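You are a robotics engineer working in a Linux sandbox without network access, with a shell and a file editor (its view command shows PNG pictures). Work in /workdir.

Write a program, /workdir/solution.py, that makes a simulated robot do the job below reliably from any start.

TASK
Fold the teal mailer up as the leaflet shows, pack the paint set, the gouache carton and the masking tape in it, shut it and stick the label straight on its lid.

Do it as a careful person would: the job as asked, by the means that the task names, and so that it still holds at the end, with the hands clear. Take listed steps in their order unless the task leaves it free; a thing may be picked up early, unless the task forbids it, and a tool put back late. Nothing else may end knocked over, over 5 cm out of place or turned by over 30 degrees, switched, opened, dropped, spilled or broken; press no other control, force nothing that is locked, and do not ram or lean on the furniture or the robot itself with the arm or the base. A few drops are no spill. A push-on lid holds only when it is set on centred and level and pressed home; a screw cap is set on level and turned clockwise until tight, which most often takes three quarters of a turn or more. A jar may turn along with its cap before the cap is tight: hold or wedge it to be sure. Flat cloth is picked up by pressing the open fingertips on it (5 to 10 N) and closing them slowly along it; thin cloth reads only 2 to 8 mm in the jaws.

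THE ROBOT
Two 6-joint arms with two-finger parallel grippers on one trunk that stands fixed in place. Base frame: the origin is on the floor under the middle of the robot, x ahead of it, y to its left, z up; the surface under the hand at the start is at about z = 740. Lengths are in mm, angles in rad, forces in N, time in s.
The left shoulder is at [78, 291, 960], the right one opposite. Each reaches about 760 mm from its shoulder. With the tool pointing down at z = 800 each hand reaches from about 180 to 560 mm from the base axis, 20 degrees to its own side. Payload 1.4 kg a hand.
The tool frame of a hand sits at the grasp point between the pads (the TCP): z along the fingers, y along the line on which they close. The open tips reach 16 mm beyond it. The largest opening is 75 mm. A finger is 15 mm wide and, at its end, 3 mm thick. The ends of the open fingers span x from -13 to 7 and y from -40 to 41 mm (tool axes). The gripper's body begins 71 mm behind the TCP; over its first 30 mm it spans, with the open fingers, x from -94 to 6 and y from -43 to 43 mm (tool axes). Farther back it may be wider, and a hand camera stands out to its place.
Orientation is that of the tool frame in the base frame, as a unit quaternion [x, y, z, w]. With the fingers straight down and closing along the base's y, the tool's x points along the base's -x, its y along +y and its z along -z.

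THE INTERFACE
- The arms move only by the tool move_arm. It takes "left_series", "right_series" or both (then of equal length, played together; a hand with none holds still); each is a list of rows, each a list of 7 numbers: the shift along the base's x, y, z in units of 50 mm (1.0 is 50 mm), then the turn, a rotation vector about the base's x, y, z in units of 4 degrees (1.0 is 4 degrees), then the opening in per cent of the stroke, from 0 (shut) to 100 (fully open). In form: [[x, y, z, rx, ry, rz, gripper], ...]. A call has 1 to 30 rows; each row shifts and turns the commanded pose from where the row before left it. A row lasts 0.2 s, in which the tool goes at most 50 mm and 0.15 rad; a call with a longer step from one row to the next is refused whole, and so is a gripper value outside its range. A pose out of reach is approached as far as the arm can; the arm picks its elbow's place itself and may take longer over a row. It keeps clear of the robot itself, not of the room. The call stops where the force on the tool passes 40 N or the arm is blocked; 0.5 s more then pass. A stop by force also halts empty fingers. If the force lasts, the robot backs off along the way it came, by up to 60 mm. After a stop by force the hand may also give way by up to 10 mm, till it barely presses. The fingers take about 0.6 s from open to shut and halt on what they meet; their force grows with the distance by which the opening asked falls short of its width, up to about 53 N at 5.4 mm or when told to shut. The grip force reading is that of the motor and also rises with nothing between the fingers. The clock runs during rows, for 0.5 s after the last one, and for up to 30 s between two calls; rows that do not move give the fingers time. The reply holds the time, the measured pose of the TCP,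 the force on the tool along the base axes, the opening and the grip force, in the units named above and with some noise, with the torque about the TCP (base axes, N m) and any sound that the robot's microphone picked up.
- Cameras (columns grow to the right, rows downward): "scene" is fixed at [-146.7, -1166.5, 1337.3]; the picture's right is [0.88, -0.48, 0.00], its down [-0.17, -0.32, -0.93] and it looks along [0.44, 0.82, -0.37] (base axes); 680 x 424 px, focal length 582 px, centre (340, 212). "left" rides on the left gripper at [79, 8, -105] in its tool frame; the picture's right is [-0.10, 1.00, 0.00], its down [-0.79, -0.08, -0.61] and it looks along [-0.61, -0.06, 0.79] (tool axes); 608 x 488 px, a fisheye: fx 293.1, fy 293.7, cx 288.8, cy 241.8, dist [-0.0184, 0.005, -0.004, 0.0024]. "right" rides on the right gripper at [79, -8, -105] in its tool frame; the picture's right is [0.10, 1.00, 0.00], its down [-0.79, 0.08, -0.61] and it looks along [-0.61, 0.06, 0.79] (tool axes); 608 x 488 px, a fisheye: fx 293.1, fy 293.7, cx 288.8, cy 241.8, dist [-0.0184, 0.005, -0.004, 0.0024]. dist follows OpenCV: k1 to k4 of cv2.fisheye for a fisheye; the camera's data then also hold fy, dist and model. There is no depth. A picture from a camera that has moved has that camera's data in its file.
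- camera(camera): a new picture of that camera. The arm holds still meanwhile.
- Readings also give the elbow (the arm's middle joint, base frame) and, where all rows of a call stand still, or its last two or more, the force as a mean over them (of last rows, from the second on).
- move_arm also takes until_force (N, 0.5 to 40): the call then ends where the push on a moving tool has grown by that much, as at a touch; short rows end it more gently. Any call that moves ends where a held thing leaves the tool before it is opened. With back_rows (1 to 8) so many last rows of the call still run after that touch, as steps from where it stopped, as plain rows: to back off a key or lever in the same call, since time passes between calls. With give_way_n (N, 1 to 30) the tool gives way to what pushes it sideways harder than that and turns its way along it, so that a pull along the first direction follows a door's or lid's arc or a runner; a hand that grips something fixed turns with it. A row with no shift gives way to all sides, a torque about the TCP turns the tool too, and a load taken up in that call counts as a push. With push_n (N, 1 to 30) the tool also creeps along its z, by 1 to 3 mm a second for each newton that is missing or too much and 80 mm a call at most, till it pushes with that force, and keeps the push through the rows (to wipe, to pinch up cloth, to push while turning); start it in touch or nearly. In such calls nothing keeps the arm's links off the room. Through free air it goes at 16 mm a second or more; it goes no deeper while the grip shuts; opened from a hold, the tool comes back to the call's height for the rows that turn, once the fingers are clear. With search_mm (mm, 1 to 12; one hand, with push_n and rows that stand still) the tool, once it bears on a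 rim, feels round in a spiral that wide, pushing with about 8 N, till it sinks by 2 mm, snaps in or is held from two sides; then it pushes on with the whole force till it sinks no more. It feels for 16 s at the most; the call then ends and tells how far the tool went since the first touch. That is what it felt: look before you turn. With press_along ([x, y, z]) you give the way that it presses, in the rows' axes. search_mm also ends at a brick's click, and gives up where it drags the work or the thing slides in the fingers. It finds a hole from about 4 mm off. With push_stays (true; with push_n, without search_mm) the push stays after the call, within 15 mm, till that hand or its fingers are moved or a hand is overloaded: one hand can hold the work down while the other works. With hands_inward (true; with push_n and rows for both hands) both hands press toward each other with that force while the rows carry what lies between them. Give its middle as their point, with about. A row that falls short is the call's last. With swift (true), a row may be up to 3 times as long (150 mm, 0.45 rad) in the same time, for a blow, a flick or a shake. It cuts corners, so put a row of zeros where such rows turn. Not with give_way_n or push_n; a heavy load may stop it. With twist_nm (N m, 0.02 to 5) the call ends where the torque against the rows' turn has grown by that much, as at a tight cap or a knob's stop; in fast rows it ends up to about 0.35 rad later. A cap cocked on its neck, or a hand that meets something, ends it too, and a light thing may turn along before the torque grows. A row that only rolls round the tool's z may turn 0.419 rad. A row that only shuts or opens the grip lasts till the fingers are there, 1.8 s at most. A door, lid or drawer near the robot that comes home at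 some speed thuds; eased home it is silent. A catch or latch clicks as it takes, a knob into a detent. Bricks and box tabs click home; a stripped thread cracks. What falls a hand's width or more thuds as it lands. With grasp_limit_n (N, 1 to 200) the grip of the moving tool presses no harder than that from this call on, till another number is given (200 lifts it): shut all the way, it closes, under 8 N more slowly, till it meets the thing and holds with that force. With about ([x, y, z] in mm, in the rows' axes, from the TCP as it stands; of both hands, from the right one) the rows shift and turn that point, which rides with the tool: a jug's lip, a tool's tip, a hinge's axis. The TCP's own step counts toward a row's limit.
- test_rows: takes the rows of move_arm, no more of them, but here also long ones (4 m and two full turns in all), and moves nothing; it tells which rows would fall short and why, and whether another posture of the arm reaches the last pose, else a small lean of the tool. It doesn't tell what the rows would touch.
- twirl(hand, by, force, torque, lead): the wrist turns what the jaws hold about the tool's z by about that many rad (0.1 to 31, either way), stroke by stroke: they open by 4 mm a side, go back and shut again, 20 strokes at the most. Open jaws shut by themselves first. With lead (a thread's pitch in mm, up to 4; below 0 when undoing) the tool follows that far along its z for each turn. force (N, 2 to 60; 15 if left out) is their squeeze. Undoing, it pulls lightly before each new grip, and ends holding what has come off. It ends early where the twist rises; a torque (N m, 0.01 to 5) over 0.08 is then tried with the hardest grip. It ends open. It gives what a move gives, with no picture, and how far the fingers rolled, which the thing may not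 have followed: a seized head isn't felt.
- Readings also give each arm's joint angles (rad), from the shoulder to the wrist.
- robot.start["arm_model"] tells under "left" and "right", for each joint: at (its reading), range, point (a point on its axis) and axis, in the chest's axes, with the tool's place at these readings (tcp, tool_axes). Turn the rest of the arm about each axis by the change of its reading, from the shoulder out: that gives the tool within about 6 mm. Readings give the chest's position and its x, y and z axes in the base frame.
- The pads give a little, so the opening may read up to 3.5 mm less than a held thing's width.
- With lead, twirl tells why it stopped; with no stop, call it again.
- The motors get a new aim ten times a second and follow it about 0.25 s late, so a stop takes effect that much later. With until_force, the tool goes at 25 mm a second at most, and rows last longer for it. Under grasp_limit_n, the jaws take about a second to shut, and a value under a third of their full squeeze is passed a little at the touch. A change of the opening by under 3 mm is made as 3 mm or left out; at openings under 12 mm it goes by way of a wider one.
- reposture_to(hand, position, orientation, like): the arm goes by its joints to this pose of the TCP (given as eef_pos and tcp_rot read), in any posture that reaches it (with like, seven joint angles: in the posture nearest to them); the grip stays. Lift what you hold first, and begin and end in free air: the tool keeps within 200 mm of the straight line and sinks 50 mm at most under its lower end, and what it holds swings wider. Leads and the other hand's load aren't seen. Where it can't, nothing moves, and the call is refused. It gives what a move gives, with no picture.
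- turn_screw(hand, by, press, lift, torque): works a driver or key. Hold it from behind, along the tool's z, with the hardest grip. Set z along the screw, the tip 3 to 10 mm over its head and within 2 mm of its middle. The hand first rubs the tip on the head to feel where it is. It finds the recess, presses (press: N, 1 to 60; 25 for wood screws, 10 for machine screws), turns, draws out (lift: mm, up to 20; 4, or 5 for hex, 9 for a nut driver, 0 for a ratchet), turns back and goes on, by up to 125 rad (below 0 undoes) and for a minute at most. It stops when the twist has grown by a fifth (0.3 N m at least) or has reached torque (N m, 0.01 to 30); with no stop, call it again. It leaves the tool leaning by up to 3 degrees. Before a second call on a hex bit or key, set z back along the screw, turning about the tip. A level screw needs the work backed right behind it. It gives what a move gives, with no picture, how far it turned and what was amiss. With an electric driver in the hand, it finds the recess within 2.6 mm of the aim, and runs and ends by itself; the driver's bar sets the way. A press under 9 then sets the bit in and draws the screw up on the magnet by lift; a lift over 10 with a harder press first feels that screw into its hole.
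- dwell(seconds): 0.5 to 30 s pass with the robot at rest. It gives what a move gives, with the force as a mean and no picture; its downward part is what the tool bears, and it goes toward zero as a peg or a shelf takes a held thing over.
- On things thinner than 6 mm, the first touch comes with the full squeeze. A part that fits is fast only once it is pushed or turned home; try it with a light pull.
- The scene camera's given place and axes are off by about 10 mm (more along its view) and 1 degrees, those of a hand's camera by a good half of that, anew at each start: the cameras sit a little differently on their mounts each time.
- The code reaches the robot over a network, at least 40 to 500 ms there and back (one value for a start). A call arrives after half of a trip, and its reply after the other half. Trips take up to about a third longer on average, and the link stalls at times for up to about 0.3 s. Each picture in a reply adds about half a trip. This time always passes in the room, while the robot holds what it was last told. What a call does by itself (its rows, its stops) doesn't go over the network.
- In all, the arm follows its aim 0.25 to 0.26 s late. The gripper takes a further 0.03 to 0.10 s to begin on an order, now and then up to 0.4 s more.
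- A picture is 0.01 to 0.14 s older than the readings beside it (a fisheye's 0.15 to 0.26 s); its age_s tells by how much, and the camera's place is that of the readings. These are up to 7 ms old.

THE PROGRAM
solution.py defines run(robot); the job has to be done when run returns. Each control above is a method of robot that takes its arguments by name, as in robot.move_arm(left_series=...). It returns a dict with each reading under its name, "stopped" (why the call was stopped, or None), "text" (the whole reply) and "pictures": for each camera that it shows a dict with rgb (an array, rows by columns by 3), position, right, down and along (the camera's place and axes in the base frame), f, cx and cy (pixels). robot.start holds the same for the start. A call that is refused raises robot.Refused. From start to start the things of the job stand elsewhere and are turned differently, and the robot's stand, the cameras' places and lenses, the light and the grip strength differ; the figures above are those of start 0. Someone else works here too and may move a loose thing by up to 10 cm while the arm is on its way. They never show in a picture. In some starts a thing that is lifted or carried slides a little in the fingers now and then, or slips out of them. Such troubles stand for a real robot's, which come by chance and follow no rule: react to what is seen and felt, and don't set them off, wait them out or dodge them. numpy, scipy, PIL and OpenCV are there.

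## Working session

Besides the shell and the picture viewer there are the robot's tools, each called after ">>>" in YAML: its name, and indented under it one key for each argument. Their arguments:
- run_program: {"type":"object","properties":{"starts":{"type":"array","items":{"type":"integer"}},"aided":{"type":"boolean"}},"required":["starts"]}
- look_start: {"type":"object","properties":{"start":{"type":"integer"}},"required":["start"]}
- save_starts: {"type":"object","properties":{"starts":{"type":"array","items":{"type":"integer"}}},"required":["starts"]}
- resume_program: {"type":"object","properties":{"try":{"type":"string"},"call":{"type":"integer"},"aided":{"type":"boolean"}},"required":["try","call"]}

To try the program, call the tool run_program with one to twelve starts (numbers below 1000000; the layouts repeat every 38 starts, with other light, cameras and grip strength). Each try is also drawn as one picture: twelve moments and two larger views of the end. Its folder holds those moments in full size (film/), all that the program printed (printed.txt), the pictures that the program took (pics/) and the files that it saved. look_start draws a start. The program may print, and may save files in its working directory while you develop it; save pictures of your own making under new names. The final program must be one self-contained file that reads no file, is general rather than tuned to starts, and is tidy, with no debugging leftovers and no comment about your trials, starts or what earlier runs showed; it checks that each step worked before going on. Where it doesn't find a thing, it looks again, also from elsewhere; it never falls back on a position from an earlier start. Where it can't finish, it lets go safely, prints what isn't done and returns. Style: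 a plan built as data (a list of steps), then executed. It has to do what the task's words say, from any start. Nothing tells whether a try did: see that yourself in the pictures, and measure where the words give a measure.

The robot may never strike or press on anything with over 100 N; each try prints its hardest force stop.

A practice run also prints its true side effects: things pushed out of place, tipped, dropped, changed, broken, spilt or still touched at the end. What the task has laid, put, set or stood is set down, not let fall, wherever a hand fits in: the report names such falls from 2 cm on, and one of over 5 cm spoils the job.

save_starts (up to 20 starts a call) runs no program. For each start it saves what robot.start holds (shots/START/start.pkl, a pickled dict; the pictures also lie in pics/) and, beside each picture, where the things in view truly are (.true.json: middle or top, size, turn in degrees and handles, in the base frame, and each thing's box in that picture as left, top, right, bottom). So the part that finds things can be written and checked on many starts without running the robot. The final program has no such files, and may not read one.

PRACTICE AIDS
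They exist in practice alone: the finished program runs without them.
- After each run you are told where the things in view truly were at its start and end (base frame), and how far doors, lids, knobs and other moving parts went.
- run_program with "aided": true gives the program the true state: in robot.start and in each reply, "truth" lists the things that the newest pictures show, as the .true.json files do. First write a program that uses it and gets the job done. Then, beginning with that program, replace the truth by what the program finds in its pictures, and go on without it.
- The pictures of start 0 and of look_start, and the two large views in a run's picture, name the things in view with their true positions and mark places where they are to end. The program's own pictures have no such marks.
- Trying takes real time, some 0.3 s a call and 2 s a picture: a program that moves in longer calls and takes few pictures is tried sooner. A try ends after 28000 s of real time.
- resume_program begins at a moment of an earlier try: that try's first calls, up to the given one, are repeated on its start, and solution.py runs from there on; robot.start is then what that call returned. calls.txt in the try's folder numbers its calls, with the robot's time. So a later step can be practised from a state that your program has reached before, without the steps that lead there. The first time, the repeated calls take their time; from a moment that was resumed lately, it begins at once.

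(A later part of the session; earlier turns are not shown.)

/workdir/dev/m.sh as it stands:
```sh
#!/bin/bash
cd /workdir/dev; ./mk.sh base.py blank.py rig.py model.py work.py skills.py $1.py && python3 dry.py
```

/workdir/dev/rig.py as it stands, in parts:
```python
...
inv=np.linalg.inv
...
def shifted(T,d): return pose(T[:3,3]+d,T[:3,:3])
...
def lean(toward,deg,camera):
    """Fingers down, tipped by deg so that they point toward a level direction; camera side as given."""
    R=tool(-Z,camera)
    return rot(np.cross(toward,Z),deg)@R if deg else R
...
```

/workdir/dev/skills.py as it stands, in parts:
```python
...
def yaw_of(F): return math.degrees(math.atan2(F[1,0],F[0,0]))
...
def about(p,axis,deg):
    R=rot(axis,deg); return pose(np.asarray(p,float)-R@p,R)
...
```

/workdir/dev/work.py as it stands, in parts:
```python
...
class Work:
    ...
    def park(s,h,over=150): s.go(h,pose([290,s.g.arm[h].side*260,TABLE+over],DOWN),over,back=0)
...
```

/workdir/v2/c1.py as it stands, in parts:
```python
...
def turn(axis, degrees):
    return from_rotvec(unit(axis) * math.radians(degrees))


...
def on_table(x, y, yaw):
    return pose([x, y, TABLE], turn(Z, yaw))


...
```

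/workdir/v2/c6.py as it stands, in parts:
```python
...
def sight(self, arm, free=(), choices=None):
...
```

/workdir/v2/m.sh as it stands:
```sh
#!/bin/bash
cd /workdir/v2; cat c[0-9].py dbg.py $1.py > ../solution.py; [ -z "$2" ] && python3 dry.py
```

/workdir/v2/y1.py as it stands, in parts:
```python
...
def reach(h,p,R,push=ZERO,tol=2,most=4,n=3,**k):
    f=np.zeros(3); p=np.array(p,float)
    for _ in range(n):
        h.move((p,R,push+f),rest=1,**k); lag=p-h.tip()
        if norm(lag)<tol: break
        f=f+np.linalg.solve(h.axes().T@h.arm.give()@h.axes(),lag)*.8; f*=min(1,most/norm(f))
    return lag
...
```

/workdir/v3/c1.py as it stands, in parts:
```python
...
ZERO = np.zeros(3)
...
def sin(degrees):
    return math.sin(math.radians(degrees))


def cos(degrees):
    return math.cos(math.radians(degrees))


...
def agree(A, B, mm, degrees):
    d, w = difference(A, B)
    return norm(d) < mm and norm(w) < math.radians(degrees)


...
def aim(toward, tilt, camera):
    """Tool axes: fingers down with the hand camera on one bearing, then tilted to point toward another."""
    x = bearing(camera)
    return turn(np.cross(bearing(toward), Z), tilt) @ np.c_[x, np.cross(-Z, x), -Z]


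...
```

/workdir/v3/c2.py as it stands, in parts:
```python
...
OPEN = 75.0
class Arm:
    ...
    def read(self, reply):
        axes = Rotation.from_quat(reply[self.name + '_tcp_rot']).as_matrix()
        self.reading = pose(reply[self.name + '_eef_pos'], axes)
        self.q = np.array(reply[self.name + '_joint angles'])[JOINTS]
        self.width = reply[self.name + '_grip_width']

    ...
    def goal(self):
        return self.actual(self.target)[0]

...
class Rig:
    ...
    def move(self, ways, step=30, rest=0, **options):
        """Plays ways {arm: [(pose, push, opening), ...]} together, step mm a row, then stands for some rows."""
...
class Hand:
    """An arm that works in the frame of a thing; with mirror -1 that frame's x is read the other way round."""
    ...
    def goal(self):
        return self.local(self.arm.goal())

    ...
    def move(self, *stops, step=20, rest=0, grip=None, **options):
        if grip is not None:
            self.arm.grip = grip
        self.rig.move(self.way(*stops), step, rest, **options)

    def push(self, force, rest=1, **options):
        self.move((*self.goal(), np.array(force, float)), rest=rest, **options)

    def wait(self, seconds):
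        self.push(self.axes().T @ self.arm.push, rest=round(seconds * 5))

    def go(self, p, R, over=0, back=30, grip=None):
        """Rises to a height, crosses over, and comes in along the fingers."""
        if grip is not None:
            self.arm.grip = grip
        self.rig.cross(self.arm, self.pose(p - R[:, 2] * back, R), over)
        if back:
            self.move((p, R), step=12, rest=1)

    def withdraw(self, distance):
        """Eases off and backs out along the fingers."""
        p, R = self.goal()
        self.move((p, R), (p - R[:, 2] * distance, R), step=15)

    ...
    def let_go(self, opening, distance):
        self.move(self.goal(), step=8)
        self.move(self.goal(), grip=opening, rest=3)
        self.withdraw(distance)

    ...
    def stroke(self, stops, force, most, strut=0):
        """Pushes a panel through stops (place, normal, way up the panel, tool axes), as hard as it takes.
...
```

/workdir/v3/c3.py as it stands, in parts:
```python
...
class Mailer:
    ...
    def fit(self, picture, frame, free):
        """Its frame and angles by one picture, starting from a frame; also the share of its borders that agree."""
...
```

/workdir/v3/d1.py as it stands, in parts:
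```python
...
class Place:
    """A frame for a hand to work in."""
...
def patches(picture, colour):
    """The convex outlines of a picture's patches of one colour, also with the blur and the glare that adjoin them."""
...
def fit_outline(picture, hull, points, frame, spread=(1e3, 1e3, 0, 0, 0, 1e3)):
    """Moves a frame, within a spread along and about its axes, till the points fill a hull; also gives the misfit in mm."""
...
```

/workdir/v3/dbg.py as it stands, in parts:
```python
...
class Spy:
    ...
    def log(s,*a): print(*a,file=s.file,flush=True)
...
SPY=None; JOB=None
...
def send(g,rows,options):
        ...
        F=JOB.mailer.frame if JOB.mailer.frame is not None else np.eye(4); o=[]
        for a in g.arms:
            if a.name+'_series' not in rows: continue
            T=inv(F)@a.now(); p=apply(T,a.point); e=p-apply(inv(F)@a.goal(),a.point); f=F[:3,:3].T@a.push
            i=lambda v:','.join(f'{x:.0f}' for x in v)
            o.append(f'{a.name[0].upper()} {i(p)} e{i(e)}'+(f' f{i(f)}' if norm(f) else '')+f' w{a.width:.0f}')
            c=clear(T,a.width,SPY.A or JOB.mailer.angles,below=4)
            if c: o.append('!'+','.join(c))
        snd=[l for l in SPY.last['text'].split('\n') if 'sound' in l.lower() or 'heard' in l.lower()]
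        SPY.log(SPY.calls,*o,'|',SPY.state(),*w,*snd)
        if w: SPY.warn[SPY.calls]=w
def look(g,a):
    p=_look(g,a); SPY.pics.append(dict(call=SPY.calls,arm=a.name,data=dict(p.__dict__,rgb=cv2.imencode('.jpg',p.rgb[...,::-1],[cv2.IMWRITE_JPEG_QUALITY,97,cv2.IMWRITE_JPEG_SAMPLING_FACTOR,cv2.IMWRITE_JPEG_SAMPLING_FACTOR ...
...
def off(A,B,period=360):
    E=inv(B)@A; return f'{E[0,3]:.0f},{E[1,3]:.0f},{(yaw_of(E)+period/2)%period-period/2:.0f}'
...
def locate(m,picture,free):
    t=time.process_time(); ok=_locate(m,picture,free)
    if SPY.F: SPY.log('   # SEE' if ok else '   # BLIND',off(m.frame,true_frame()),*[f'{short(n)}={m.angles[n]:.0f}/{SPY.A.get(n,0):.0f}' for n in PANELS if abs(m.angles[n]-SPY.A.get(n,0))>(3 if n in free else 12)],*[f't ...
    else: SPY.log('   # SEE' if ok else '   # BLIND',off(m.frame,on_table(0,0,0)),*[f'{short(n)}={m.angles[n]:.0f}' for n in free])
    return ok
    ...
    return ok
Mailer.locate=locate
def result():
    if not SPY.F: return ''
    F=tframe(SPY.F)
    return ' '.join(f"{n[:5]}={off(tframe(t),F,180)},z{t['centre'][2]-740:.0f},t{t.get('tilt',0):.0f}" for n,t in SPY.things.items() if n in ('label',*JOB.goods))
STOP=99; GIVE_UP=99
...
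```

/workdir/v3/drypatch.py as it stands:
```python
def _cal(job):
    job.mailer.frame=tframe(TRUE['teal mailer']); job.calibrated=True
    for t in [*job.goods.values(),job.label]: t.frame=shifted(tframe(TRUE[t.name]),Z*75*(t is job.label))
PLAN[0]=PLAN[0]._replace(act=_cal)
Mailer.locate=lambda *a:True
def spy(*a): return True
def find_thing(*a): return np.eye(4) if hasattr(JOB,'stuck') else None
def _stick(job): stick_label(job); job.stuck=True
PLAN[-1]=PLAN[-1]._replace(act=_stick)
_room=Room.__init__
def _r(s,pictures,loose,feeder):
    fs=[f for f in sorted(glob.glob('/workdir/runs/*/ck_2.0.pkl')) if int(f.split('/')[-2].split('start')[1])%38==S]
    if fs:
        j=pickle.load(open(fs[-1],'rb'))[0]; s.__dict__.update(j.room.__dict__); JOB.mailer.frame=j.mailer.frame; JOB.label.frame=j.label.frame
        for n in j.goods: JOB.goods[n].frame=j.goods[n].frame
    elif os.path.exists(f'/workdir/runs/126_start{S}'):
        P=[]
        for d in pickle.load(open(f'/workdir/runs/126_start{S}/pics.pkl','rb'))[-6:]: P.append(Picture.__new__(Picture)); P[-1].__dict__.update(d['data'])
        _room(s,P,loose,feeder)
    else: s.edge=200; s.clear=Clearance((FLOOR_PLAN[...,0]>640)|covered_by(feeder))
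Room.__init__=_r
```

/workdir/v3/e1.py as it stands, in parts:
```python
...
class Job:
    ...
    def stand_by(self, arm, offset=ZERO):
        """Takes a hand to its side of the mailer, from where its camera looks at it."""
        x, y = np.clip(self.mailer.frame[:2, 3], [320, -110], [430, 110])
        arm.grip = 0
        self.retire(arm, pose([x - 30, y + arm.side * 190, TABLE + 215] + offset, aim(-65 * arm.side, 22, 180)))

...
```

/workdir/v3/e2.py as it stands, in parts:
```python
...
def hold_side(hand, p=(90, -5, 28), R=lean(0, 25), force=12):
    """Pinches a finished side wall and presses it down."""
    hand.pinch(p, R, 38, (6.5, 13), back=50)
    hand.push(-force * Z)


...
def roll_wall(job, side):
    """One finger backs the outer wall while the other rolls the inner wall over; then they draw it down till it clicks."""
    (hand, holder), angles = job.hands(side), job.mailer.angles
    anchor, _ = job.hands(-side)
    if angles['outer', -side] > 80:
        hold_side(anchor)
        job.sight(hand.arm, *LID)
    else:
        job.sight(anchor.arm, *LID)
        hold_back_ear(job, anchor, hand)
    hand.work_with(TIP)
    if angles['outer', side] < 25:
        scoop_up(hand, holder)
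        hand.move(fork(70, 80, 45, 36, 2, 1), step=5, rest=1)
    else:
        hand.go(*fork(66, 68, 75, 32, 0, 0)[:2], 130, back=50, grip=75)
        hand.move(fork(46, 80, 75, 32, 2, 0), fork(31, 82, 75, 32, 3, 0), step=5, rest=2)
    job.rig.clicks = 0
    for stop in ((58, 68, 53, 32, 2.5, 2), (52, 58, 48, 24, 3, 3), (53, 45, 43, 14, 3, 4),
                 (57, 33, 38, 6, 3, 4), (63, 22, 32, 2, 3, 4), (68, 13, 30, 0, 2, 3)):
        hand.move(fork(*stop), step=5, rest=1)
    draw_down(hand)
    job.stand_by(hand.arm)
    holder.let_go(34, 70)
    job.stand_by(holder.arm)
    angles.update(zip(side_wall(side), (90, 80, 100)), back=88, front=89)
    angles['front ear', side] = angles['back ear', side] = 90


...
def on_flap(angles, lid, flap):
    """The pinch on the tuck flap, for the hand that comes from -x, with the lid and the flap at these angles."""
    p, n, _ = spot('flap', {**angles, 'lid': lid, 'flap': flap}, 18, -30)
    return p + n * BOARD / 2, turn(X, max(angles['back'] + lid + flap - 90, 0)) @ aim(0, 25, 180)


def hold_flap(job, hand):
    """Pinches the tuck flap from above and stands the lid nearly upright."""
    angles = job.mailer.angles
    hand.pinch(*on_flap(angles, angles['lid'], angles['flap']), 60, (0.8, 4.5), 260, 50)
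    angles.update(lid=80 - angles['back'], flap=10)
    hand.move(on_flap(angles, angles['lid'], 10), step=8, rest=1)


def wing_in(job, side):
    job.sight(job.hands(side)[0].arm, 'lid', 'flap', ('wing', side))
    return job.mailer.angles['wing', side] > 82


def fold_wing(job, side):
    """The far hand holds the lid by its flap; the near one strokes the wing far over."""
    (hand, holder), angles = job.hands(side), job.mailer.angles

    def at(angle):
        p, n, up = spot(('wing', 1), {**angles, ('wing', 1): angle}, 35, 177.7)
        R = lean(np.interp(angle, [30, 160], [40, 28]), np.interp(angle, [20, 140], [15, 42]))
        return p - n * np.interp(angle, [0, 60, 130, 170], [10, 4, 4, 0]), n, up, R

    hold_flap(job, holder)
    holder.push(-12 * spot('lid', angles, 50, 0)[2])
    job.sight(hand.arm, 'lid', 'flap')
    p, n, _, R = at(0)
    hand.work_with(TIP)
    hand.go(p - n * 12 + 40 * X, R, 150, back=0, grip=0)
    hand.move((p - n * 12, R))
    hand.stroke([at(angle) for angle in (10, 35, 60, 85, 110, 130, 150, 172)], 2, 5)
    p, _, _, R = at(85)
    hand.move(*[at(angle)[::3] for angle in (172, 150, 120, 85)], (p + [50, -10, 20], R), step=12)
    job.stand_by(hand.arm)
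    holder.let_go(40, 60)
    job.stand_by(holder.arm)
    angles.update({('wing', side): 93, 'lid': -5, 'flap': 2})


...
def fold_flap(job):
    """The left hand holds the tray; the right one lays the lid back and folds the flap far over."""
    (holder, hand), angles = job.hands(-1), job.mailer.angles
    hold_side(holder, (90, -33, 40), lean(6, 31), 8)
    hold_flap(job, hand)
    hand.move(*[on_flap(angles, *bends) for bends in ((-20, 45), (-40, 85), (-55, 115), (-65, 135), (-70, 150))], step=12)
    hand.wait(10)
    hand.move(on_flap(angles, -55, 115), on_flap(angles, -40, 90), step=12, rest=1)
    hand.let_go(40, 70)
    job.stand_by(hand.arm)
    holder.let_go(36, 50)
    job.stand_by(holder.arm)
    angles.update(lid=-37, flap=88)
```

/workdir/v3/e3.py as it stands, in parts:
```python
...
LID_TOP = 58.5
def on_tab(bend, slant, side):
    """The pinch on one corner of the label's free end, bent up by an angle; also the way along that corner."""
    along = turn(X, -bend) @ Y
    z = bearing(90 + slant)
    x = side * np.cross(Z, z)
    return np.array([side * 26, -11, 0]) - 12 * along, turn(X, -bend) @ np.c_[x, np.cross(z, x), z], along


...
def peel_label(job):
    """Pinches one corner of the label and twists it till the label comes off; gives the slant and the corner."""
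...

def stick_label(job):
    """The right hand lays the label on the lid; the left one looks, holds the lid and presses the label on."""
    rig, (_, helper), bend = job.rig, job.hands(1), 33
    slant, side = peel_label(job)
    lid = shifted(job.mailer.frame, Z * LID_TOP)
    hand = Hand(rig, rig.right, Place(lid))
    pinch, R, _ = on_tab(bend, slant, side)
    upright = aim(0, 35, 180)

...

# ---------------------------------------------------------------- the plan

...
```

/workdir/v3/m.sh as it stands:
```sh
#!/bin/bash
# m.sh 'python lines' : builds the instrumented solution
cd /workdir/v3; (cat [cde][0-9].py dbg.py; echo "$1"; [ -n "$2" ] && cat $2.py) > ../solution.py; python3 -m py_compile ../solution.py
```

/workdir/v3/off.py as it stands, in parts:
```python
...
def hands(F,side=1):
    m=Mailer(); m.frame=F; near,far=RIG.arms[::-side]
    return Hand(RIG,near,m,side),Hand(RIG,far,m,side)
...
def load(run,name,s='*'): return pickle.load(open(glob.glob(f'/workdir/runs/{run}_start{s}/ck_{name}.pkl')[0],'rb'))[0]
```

```bash
cd /workdir/runs; python3 -c "
import cv2,glob
im=cv2.imread(glob.glob('137_start11/film/10_*')[0]); print(im.shape); h,w=im.shape[:2]
cv2.imwrite('/tmp/m.png',cv2.resize(im[int(.1*h):int(.8*h),int(.35*w):int(.9*w)],None,fx=2.2,fy=2.2,interpolation=cv2.INTER_CUBIC))"; grep -v "#" 098_start11/trace.txt | head -8 | cut -c1-140; sed -n 132,175p ../v2/y1.py | cut -c1-220
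```

```text
(400, 640, 3)
319 R 33,62,184 e-1,-0,2 w2 !fl | @=(390,27,742,-91,0)
320 R 31,78,181 e1,-8,6 w2 !fl | Il=92 Tl=88 ba=90 li=-17 fl=40 @=(391,28,742,-90,0)
321 R 27,110,160 e-3,-3,7 w2 !fl | Il=91 Tl=89 li=-37 fl=82 @=(391,28,743,-90,1)
322 R 27,129,136 e-3,-1,7 w2 !fl | Tl=90 ba=89 li=-52 fl=113 @=(392,28,744,-90,1)
323 R 25,138,117 e-5,-0,8 w2 !fl | Il=90 li=-61 fl=133 @=(392,28,744,-90,2)
324 R 25,141,109 e-5,0,12 w2 !fl | Tl=91 li=-64 fl=147 @=(392,28,745,-90,2)
325 R 24,142,109 e-6,1,12 w2 !fl | @=(392,29,745,-90,2)
326 R 24,142,109 e-6,1,12 w2 !fl | 
def flap(j,h):
    A=j.mailer.angles
    def at(a,f,push=0):
        p,n,up=spot('flap',{'back':A['back'],'lid':a-A['back'],'flap':f},18,-30); return p+1.5*n,turn(X,a+f-90)@aim(0,25,180),n*0
    h.move(h.goal(),step=8)
    for s in ((70,45),(50,85),(32,118),(20,140),(15,150)): h.move(at(*s),step=12); note(s)
    h.move(at(32,118),at(52,82),step=12,rest=1); let_go(h,40,70); A.update(lid=-38,flap=80)
def flap(j,h,top=150):
    A=j.mailer.angles
    def at(a,f):
        p,n,up=spot('flap',{'back':A['back'],'lid':a-A['back'],'flap':f},18,-30); return p+1.5*n,turn(X,a+f-90)@aim(0,25,180)
    h.move(h.goal(),step=8)
    for s in ((70,45),(50,85),(35,115),(25,135),(20,top)): h.move(at(*s),step=12); note(s)
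    h.move(at(35,115),at(55,80),step=12,rest=1); ck('folded'); let_go(h,40,70); A.update(lid=-20,flap=78)
def rest_on_wall(j,side,y=-25):
    h,_=j.hands(side); R=lean(35,25); h.work_with(TIP+np.sign(R[0,1])*3*Y)
    h.go(np.array([91.,y,68]),R,110,back=40,grip=0); h.move(([91,y,59],R,-2*Z),([91,y,59],R,-9*Z),rest=2)
def lidfork(o,f,pitch,r=28,d=None,w=None):
    """lid open by o degrees; the rear pad on the lid, the front pad on the flap"""
    A={'back':90,'lid':90-o,'flap':f}; R=turn(X,pitch)@aim(0,20,180); across=turn(X,pitch)@Y
    if d is None:
        q=spot('flap',A,r,-15)[0]; p,n,up=spot('lid',A,0,-15); s=np.linalg.solve(np.c_[up,-across][1:],(q-p)[1:]); p=p+up*s[0]; w=-s[1] if s[1]<0 else s[1]
    else: p=spot('lid',A,109-d,-15)[0]
    return p-across*w/2,R,w
def close(j):
    _,h=j.hands(-1); h.work_with(TIP); o=90-j.mailer.angles['lid']
    p,R,w=lidfork(o+9,80,0,d=16,w=75); h.go(p,R,260,back=60,grip=75)
    for o,pitch,d,f in ((95,0,16,1),(80,0,16,1.5),(65,3,18,1.5),(52,8,22,1.5)):
        p,R,w=lidfork(o,80,pitch,d=d,w=75); h.move((p,R,f*spot('lid',{'back':90,'lid':90-o},0,0)[1],w),step=10); note(o)
    for o,f,pitch in ((44,95,10),(38,110,13),(31,112,16),(24,112,19),(18,108,22)):
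        p,R,w=lidfork(o,f,pitch); h.move((p,R,np.array([0,1.5,-1.5]),w),step=6,rest=2); note(o,f,w)
    ck('in'); d=45
    for o,w,f in ((16,75,2),(8,75,3),(0,75,4),(0,75,10)):
        p,R,w=lidfork(o,90,22,d=d-(16-o)/2,w=w); h.move((p,R,-f*Z,w),step=6,rest=2); note(o)
    ck('down'); h.withdraw(70)
def clamp(j,side,p=(90,-25,38),R=lean(4,38)):
    h,_=j.hands(side); p=np.array(p,float); h.go(p,R,back=45,grip=36); h.move((p,R),grip=0,rest=4); h.push(-12*Z)
def clamp(j,side,p=(90,-33,40),R=lean(6,31)):
    h,_=j.hands(side); p=np.array(p,float); h.go(p,R,back=45,grip=36); h.move((p,R),grip=0,rest=4); h.push(-8*Z)
class Thing:
    def __init__(s,frame): s.frame=frame
def margin(arm,T):
    q,left=arm.solve(T,arm.rest); return -left if left>1 else min((q-arm.limits[0]).min(),(arm.limits[1]-q).min(),q[2]-.45)
def pick(j,name,limit,tilts=(12,20,28)):
```

View /tmp/m.png

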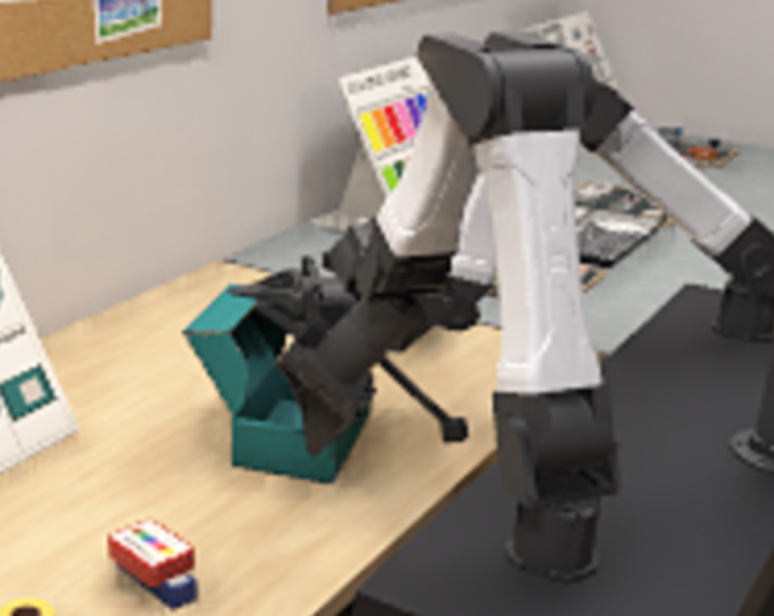

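```bash
cd /workdir/runs; for d in 09[3-9]* 10[0-6]*; do echo $d $(grep -o "W[lr]=[0-9-]*\|fl=1[0-9][0-9]" $d/trace.txt | uniq | tr '\n' ' ' | cut -c1-200); done; python3 - <<'E'
import json
for c in ('scene','left','right'):
  for t in json.load(open(f'/workdir/shots/11/pics/000_{c}.true.json'))['things']:
    if 'flap' in t['name'] or 'wing' in t['name']: print(t)
  break
E
```

```text
093_start11 Wr=92 Wl=14 Wl=22 Wl=47 Wl=78 Wl=106 Wl=119 Wl=162 Wl=172 Wl=98 Wr=92 Wl=107 Wl=87 Wr=92 Wl=86 Wl=85 fl=104 fl=124 fl=132 Wl=85 Wr=92 Wl=85 Wr=92
094_start11 Wl=98 Wr=92
095_start11 Wl=98 Wr=92 fl=113 fl=132 fl=147 Wl=98 Wr=92 Wl=98 Wr=92 Wl=98 Wr=92 fl=111 fl=112 fl=114 fl=119 fl=117 Wl=98 Wr=92 fl=117 Wl=98 Wr=92 Wl=98 Wr=92 Wl=98 Wr=92
096_start11 Wl=98 Wr=92 Wr=86 Wl=98 Wr=86 Wl=98 Wr=86 Wl=98 Wr=86
097_start11 Wl=97 Wr=86 Wl=97 Wr=86 fl=107 fl=101 Wl=97 Wr=86 Wl=97 Wr=86 Wl=97 Wr=86 Wl=97 Wr=86
098_start11 fl=113 fl=133 fl=147 Wl=98 Wr=92 Wl=98 Wr=92
099_start11 Wl=98 Wr=92
100_start11 Wr=88 Wl=98 Wr=88 Wl=98 Wr=88 Wl=98 Wr=88 Wl=98 Wr=88 Wl=98 Wr=88
101_start11 Wl=98 Wr=88 Wl=98 Wr=88 Wl=98 Wr=88 fl=102 fl=100 Wl=98 Wr=88 fl=100 Wr=89 Wl=98 Wr=89 Wl=98 Wr=89 Wl=98 Wr=89
102_start11 fl=103 fl=104 fl=106 fl=105 fl=104 fl=103 fl=102 fl=100 Wl=98 Wr=89 Wl=99 Wr=89 Wl=98 fl=101 Wl=98 Wr=89 fl=101 Wl=98 Wr=89 fl=101
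103_start11 Wl=99 Wl=100 Wl=106 Wr=89 Wl=108 Wl=98 Wr=89 Wl=98 Wr=89
104_start11 Wl=98 Wr=92 Wl=98 Wr=92 Wl=98 Wr=92 fl=101 fl=102 fl=101 fl=108 fl=111 fl=112 fl=115 fl=116 fl=117 fl=116 fl=115 Wl=98 Wr=92 fl=115 Wl=98 Wr=92 Wl=98 Wr=92 Wl=98 Wr=92
105_start11 Wl=98 Wr=92 Wl=98 Wr=92
106_start11 Wl=98 Wr=92
```

```bash
cd /workdir/v3; cat d1.py; grep -v "^ *##" ../runs/125_start11/trace.txt | cut -c1-170 | tail -42
```

```text
# ---------------------------------------------------------------- the other things

def block(length, width, height, corner=0.0):
    """Points round the top and the foot of a block with rounded corners."""
    ring = [np.sign(bearing(a)) * [length / 2 - corner, width / 2 - corner, 0] + corner * bearing(a)
            for a in np.arange(7.5, 360, 15)]
    return np.r_[ring, ring + Z * height]


class Thing:
    """A small rigid thing: its shape, its colour and where it is taken to be."""

    def __init__(self, name, size, corner, colour, squeeze=0):
        self.name, self.size, self.colour, self.squeeze = name, np.array(size, float), colour, squeeze
        self.points, self.round, self.frame = block(*size, corner), corner == size[0] / 2, None

    def alike(self, frame):
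        """The frames in which the thing looks as it does in this one."""
        return [frame @ pose(ZERO, turn(Z, yaw)) for yaw in range(0, 360, 30 if self.round else 180)]


class Place:
    """A frame for a hand to work in."""

    def __init__(self, frame):
        self.frame = frame


def tints(picture):
    """Brightness and two colour ratios of each pixel, all taken against the table top's."""
    rgb = cv2.GaussianBlur(picture.rgb, (0, 0), 0.6).astype(np.float32) + 6
    r, g, b = np.moveaxis(rgb, -1, 0)
    layers = np.log(np.stack([g, r / g, g / b]))
    wood = (r > 1.15 * b) & (r > g) & (g > b)
    wood &= g >= np.percentile(g[wood], 60) if wood.any() else False
    return layers - (np.median(layers[:, wood], 1) if wood.any() else np.array([5.3, 0.15, 0.28]))[:, None, None]


COLOURS = {
    'red': lambda light, warm, yellow: (warm > 0.2) & (yellow < 0.4 * warm - 0.1) & (light > -2.6),
    'blue': lambda light, warm, yellow: (yellow < -0.45) & (yellow < warm - 0.1) & (warm < -0.12) & (light > -2.2),
    'yellow': lambda light, warm, yellow: (yellow > 0.33) & (warm < 0.2) & (light > -1.2),
    'white': lambda light, warm, yellow: (light > -0.35) & (yellow < -0.13) & (warm < -0.04) & (warm > -0.3),
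    'table': lambda light, warm, yellow: (light > -0.6) & (np.abs(yellow) < 0.09) & (np.abs(warm) < 0.06),
}
COMPASS = np.array([bearing(a)[:2] for a in range(0, 360, 10)]).T


def patches(picture, colour):
    """The convex outlines of a picture's patches of one colour, also with the blur and the glare that adjoin them."""
    light, warm, yellow = layers = tints(picture)
    mask = np.uint8(COLOURS[colour](*layers))
    if colour == 'white':
        mask = cv2.morphologyEx(mask, cv2.MORPH_OPEN, np.ones((3, 3)))
    tinted = ((np.abs(yellow) > 0.17) | (np.abs(warm) > 0.14)) & (light > -2.2) & ~is_teal(picture.rgb)
    _, groups = cv2.connectedComponents(cv2.dilate(mask, np.ones((5, 5))))
    found = [(groups == k) & (mask > 0) for k in np.nonzero(np.bincount(groups[mask > 0]) > 30)[0]]
    if colour != 'white':
        found += [ndimage.binary_dilation(patch, iterations=n, mask=tinted) for patch in found for n in (8, 70)]
    return [cv2.convexHull(cv2.findNonZero(np.uint8(patch)))[:, 0].astype(float) for patch in found]


def fit_outline(picture, hull, points, frame, spread=(1e3, 1e3, 0, 0, 0, 1e3)):
    """Moves a frame, within a spread along and about its axes, till the points fill a hull; also gives the misfit in mm."""
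    seen = (hull @ COMPASS).max(0)
    scale = norm(frame[:3, 3] - picture.pose[:3, 3]) / picture.focal[0]

    def misfit(x):
        shown = (picture.project(apply(nudged(frame, x[:6] * np.sign(spread)), points)) @ COMPASS).max(0)
        return np.r_[shown - seen + x[6], x / np.r_[np.maximum(spread, 1e-2), 0.7]]

    x = least_squares(misfit, np.zeros(7), loss='soft_l1', max_nfev=15).x
    fit = least_squares(misfit, x, loss='cauchy', max_nfev=10)
    return nudged(frame, fit.x[:6] * np.sign(spread)), np.abs(fit.fun[:len(seen)] - fit.x[6] / 2).mean() * scale


def find_thing(picture, thing, level, within):
    """The frame of a thing that lies at a height, at a place which passes a test; None if it is not to be seen."""
    best = (2.5, None)
    for hull in patches(picture, thing.colour):
        top = picture.on_level(hull, TABLE + level + thing.size[2] * 0.7)
        (x, y), sides, yaw = cv2.minAreaRect(np.float32(top[:, :2]))
        if 0.7 < max(sides) / thing.size[0] < 2 and within(x, y):
            for angle in [0] if thing.round else (yaw, yaw + 90):
                frame, misfit = fit_outline(picture, hull, thing.points, shifted(on_table(x, y, angle), Z * level))
                best = min(best, (misfit, frame), key=lambda b: b[0])
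    return best[1]
428 L -60,-20,70 e0,0,-0 w51 | 
429 L -58,-14,63 e2,6,3 f0,0,-5 w18 | li=91 @=(390,28,741,-90,0)
430 R 26,-15,96 e-0,1,-1 w0 | @=(389,28,741,-89,0)
   # lab [ 3.  3. 80.] -1 t 36 [ 58. 102.] fd 777.0 0
431 R 26,-16,87 e0,1,-2 w0 | 
   # lab [ 4.  5. 75.] -3 t 29 [57. 93.] fd 777.0 0
432 R 25,-16,84 e-1,1,-1 w0 | 
   # lab [ 3.  6. 74.] -4 t 26 [57. 90.] fd 777.0 0
433 R 26,-19,76 e-0,1,-2 w0 | 
   # lab [ 4.  5. 70.] -4 t 18 [57. 83.] fd 777.0 0
434 R 24,-20,71 e-2,1,-2 w0 | 
   # lab [ 3.  3. 67.] -4 t 11 [57. 77.] fd 777.0 0
436 L -59,-18,75 e1,2,1 w0 | 
437 L -22,16,72 e0,1,2 w0 | li=85 fl=94
438 L -21,16,65 e1,1,5 f0,0,-5 w0 | li=91 fl=90
   # lab [ 3.  3. 67.] -5 t 23 [56. 77.] fd 777.0 0
440 R 26,-21,76 e0,-0,-1 w10 | 
   # lab [ 3.  3. 67.] -4 t 14 [56. 78.] fd 777.0 0
442 R 32,-29,81 e-1,1,-0 w10 | 
   # lab [ 2.  3. 67.] -4 t 13 [56. 79.] fd 777.0 0
443 R 38,-38,85 e-2,-0,-1 w10 | 
   # lab [ 3.  1. 59.] -5 t 6 [56. 62.] fd 777.0 0
444 R 45,-45,90 e-2,2,-1 w10 | 
   # lab [ 3.  1. 56.] -6 t 2 [54. 58.] fd 777.0 0
445 R 53,-54,94 e-0,1,-1 w10 | 
   # lab [ 3.  1. 56.] -6 t 2 [54. 58.] fd 777.0 0
```

```bash
cd /workdir/v3 && python3 - <<'E'
s=open('e2.py').read()
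s=s.replace("(90, 80, 100)), back=88, front=89)","(90, 82, 98)), back=89, front=89)")
s=s.replace('''    """Pinches the tuck flap from above and stands the lid nearly upright."""''','''    """Pinches the tuck flap from above, stands the lid nearly upright and draws the tray within easy reach."""''')
s=s.replace("""    angles.update(lid=80 - angles['back'], flap=10)
    hand.move(on_flap(angles, angles['lid'], 10), step=8, rest=1)
""","""    angles.update(back=90, lid=-8, flap=8)
    job.mailer.frame = shifted(job.stations['closing'], -15 * X)
    hand.move(on_flap(angles, -8, 8), step=8, rest=1)
""")
s=s.replace("""    hand.stroke([at(angle) for angle in (10, 35, 60, 85, 110, 130, 150, 172)], 2, 5)
""","""    hand.stroke([at(angle) for angle in (10, 35, 60, 85, 110, 130, 150, 172)], 2, 3)
""")
s=s.replace("angles.update({('wing', side): 93, 'lid': -5, 'flap': 2})","angles.update({('wing', side): 93, 'lid': -12, 'flap': 5})")
a=s.index("    hold_side(holder, (90, -33, 40)")
s=s[:a]+'''    hold_flap(job, hand)
    job.sight(holder.arm, 'lid', 'flap')
    hold_side(holder, (90, -33, 40), lean(1, 31), 10)
    for bends in (-20, 45), (-40, 85), (-55, 115), (-65, 135), (-70, 150):
        hand.move(on_flap(angles, *bends), step=12)
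    hand.wait(10)
    hand.move(on_flap(angles, -55, 115), on_flap(angles, -40, 90), step=12, rest=1)
    hand.let_go(40, 70)
    job.stand_by(hand.arm)
    holder.let_go(36, 50)
    job.stand_by(holder.arm)
    angles.update(lid=-37, flap=88)
'''
open('e2.py','w').write(s)
s=open('e3.py').read()
a=s.index("def stick_label"); b=s.index("# ---------------------------------------------------------------- the plan")
s=s[:a]+'''def label_error(job, slope):
    """The level motion that would set the label, which slopes up from its far edge, straight on the middle of the lid."""
    picture = job.rig.look(job.rig.left)
    job.mailer.locate(picture, ())
    wanted = shifted(job.mailer.frame, Z * LID_TOP) @ about(33 * Y, turn(X, -slope))
    fits = [fit_outline(picture, hull, job.label.points, wanted, (4, 10, 2, 4, 3, 15)) for hull in patches(picture, 'white')]
    frame, misfit = min(fits + [(wanted, 3)], key=lambda fit: fit[1] + 9 * (not agree(fit[0], wanted, 30, 30)))
    if misfit >= 3:
        return np.eye(4)
    return on_table(*wanted[:2, 3], yaw_of(wanted)) @ inv(on_table(*frame[:2, 3], yaw_of(frame)))


def stick_label(job):
    """The right hand lays the label on the lid and sets it straight; the left one holds the lid, looks and presses the label on."""
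    rig, (_, helper), bend, low = job.rig, job.hands(1), 33, 13
    slant, side = peel_label(job)
    job.sight(rig.left, 'lid')
    lid = Place(shifted(job.mailer.frame, Z * LID_TOP))
    hand, upright = Hand(rig, rig.right, lid), aim(0, 35, 180)
    pinch, R, _ = on_tab(0, slant, side)[0], *on_tab(bend, slant, side)[1:]

    def at(slope, up=0):
        return pinch + [0, 56 * (1 - cos(slope)), 56 * sin(slope) + up], R

    def press(x, y):
        helper.move(([x, y, 74], upright), step=15)
        helper.move(([x, y, 60], upright, -Z), ([x, y, 60], upright, -6 * Z), step=4, rest=2)

    def lift():
        p, _ = helper.goal()
        helper.move((p, upright), (p + 16 * Z, upright), step=8)

    hand.go(*at(bend, 25), 140, back=0)
    helper.go(np.array([-62, 0, 78]), upright, 150, back=0, grip=OPEN)
    press(-62, 0)
    hand.move(at(bend, 12), at(bend, 6), at(22, 4), at(low, 2), step=3, rest=1)
    for _ in range(4):
        error = label_error(job, low)
        if agree(error @ lid.frame, lid.frame, 3, 1.2):
            break
        lid.frame = error @ lid.frame
        hand.move(at(low + 6, 4), at(low, 2), step=3, rest=1)
    for x, y in (-24 * side, 18), (0, 22):
        lift()
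        helper.push(ZERO, grip=0, rest=3)
        press(x, y)
    p, _ = hand.goal()
    hand.move((p + 2 * Z, R), grip=10, rest=4)
    hand.move((p + 2 * Z - 48 * R[:, 2], R), step=4)
    hand.withdraw(30)
    job.park(hand.arm)
    for x, y in (26, 20), (26, -20), (0, 0), (-26, -20), (-26, 20):
        lift()
        press(x, y)
    lift()


'''+s[b:]
open('e3.py','w').write(s)
s=open('dbg.py').read()
s=s.replace("Mailer.locate=locate\n","""Mailer.locate=locate
_le=label_error
def label_error(job,slope):
    E=_le(job,slope); SPY.log('   # LAB',off(inv(E)@job.mailer.frame,job.mailer.frame),'true',result().split('label=')[-1].split(' ')[0]); return E
""").replace("        snd=[l for","        if 'label' in SPY.things and JOB.mailer.angles['lid']>80: w.append(result().split('label=')[-1].split(' ')[0])\n        snd=[l for")
open('dbg.py','w').write(s)
E
echo "def label_error(*a): return np.eye(4)" >> drypatch.py
./m.sh 'GIVE_UP=2'; (timeout 550 python3 dry.py 11 | cut -c1-250 &  timeout 550 python3 dry.py 10 | cut -c1-250; wait); for l in 11 10; do grep 'GAP\|JOI\|BODY\|TROU' /tmp/dry/$l/trace.txt | cut -c1-140 | tail -20; done
```

```text
0@0 1@0 2@13x2 3@37 4@49 5@80 6@115 7@128 8@147 9@166 10@231x0 11@231 12@263x0 13@263 14@275 15@299 16@323 17@350 18@371 19@387 20@403 21@430 END 482 t945  
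0@0 1@0 2@13x2 3@37 4@49 5@80 6@115 7@128 8@147 9@166 10@231x0 11@231 12@263x0 13@263 14@275 15@299 16@323 17@350 18@371 19@387 20@403 21@430 END 482 t954  
331 L -90,-33,40 e0,0,0 w38 |  lBODY
333 L -90,-33,40 e0,0,0 f0,0,-10 w10 !Tl,Il,Ol |  lBODY
346 L -90,-33,40 e0,0,0 w10 !Tl,Il,Ol |  lBODY
331 L -90,-33,40 e0,0,0 w38 |  lBODY
333 L -90,-33,40 e0,0,0 f0,0,-10 w10 !Tl,Il,Ol |  lBODY
346 L -90,-33,40 e0,0,0 w10 !Tl,Il,Ol |  lBODY
348 L -91,-59,83 e0,0,0 w36 |  lBODY
441 L -62,0,78 e0,0,0 w75 |  GAP-2/19
442 L -62,-0,74 e0,0,0 w75 |  GAP-2/18
443 L -62,-0,60 e0,0,0 f0,0,-6 w75 |  GAP-2/4
444 R -26,-22,73 e0,0,0 w0 |  GAP-3/6
445 L -62,-0,76 e0,0,0 w75 |  GAP-3/20
446 L -62,-0,76 e0,0,0 w0 |  GAP8/21
448 L 24,18,60 e0,0,0 f0,0,-6 w0 |  GAP26/1
```

```bash
cd /workdir/v3 && python3 - <<'E'
s=open('e2.py').read()
s=s.replace("def hold_flap(job, hand):","def hold_flap(job, hand, nearer=0):").replace("draws the tray within easy reach","draws the tray to its station, or nearer").replace("['closing'], -15 * X)","['closing'], -nearer * X)").replace("    hold_flap(job, holder)\n","    hold_flap(job, holder, 15)\n")
open('e2.py','w').write(s)
E
./m.sh 'GIVE_UP=2'
```

```text
(no output)
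```

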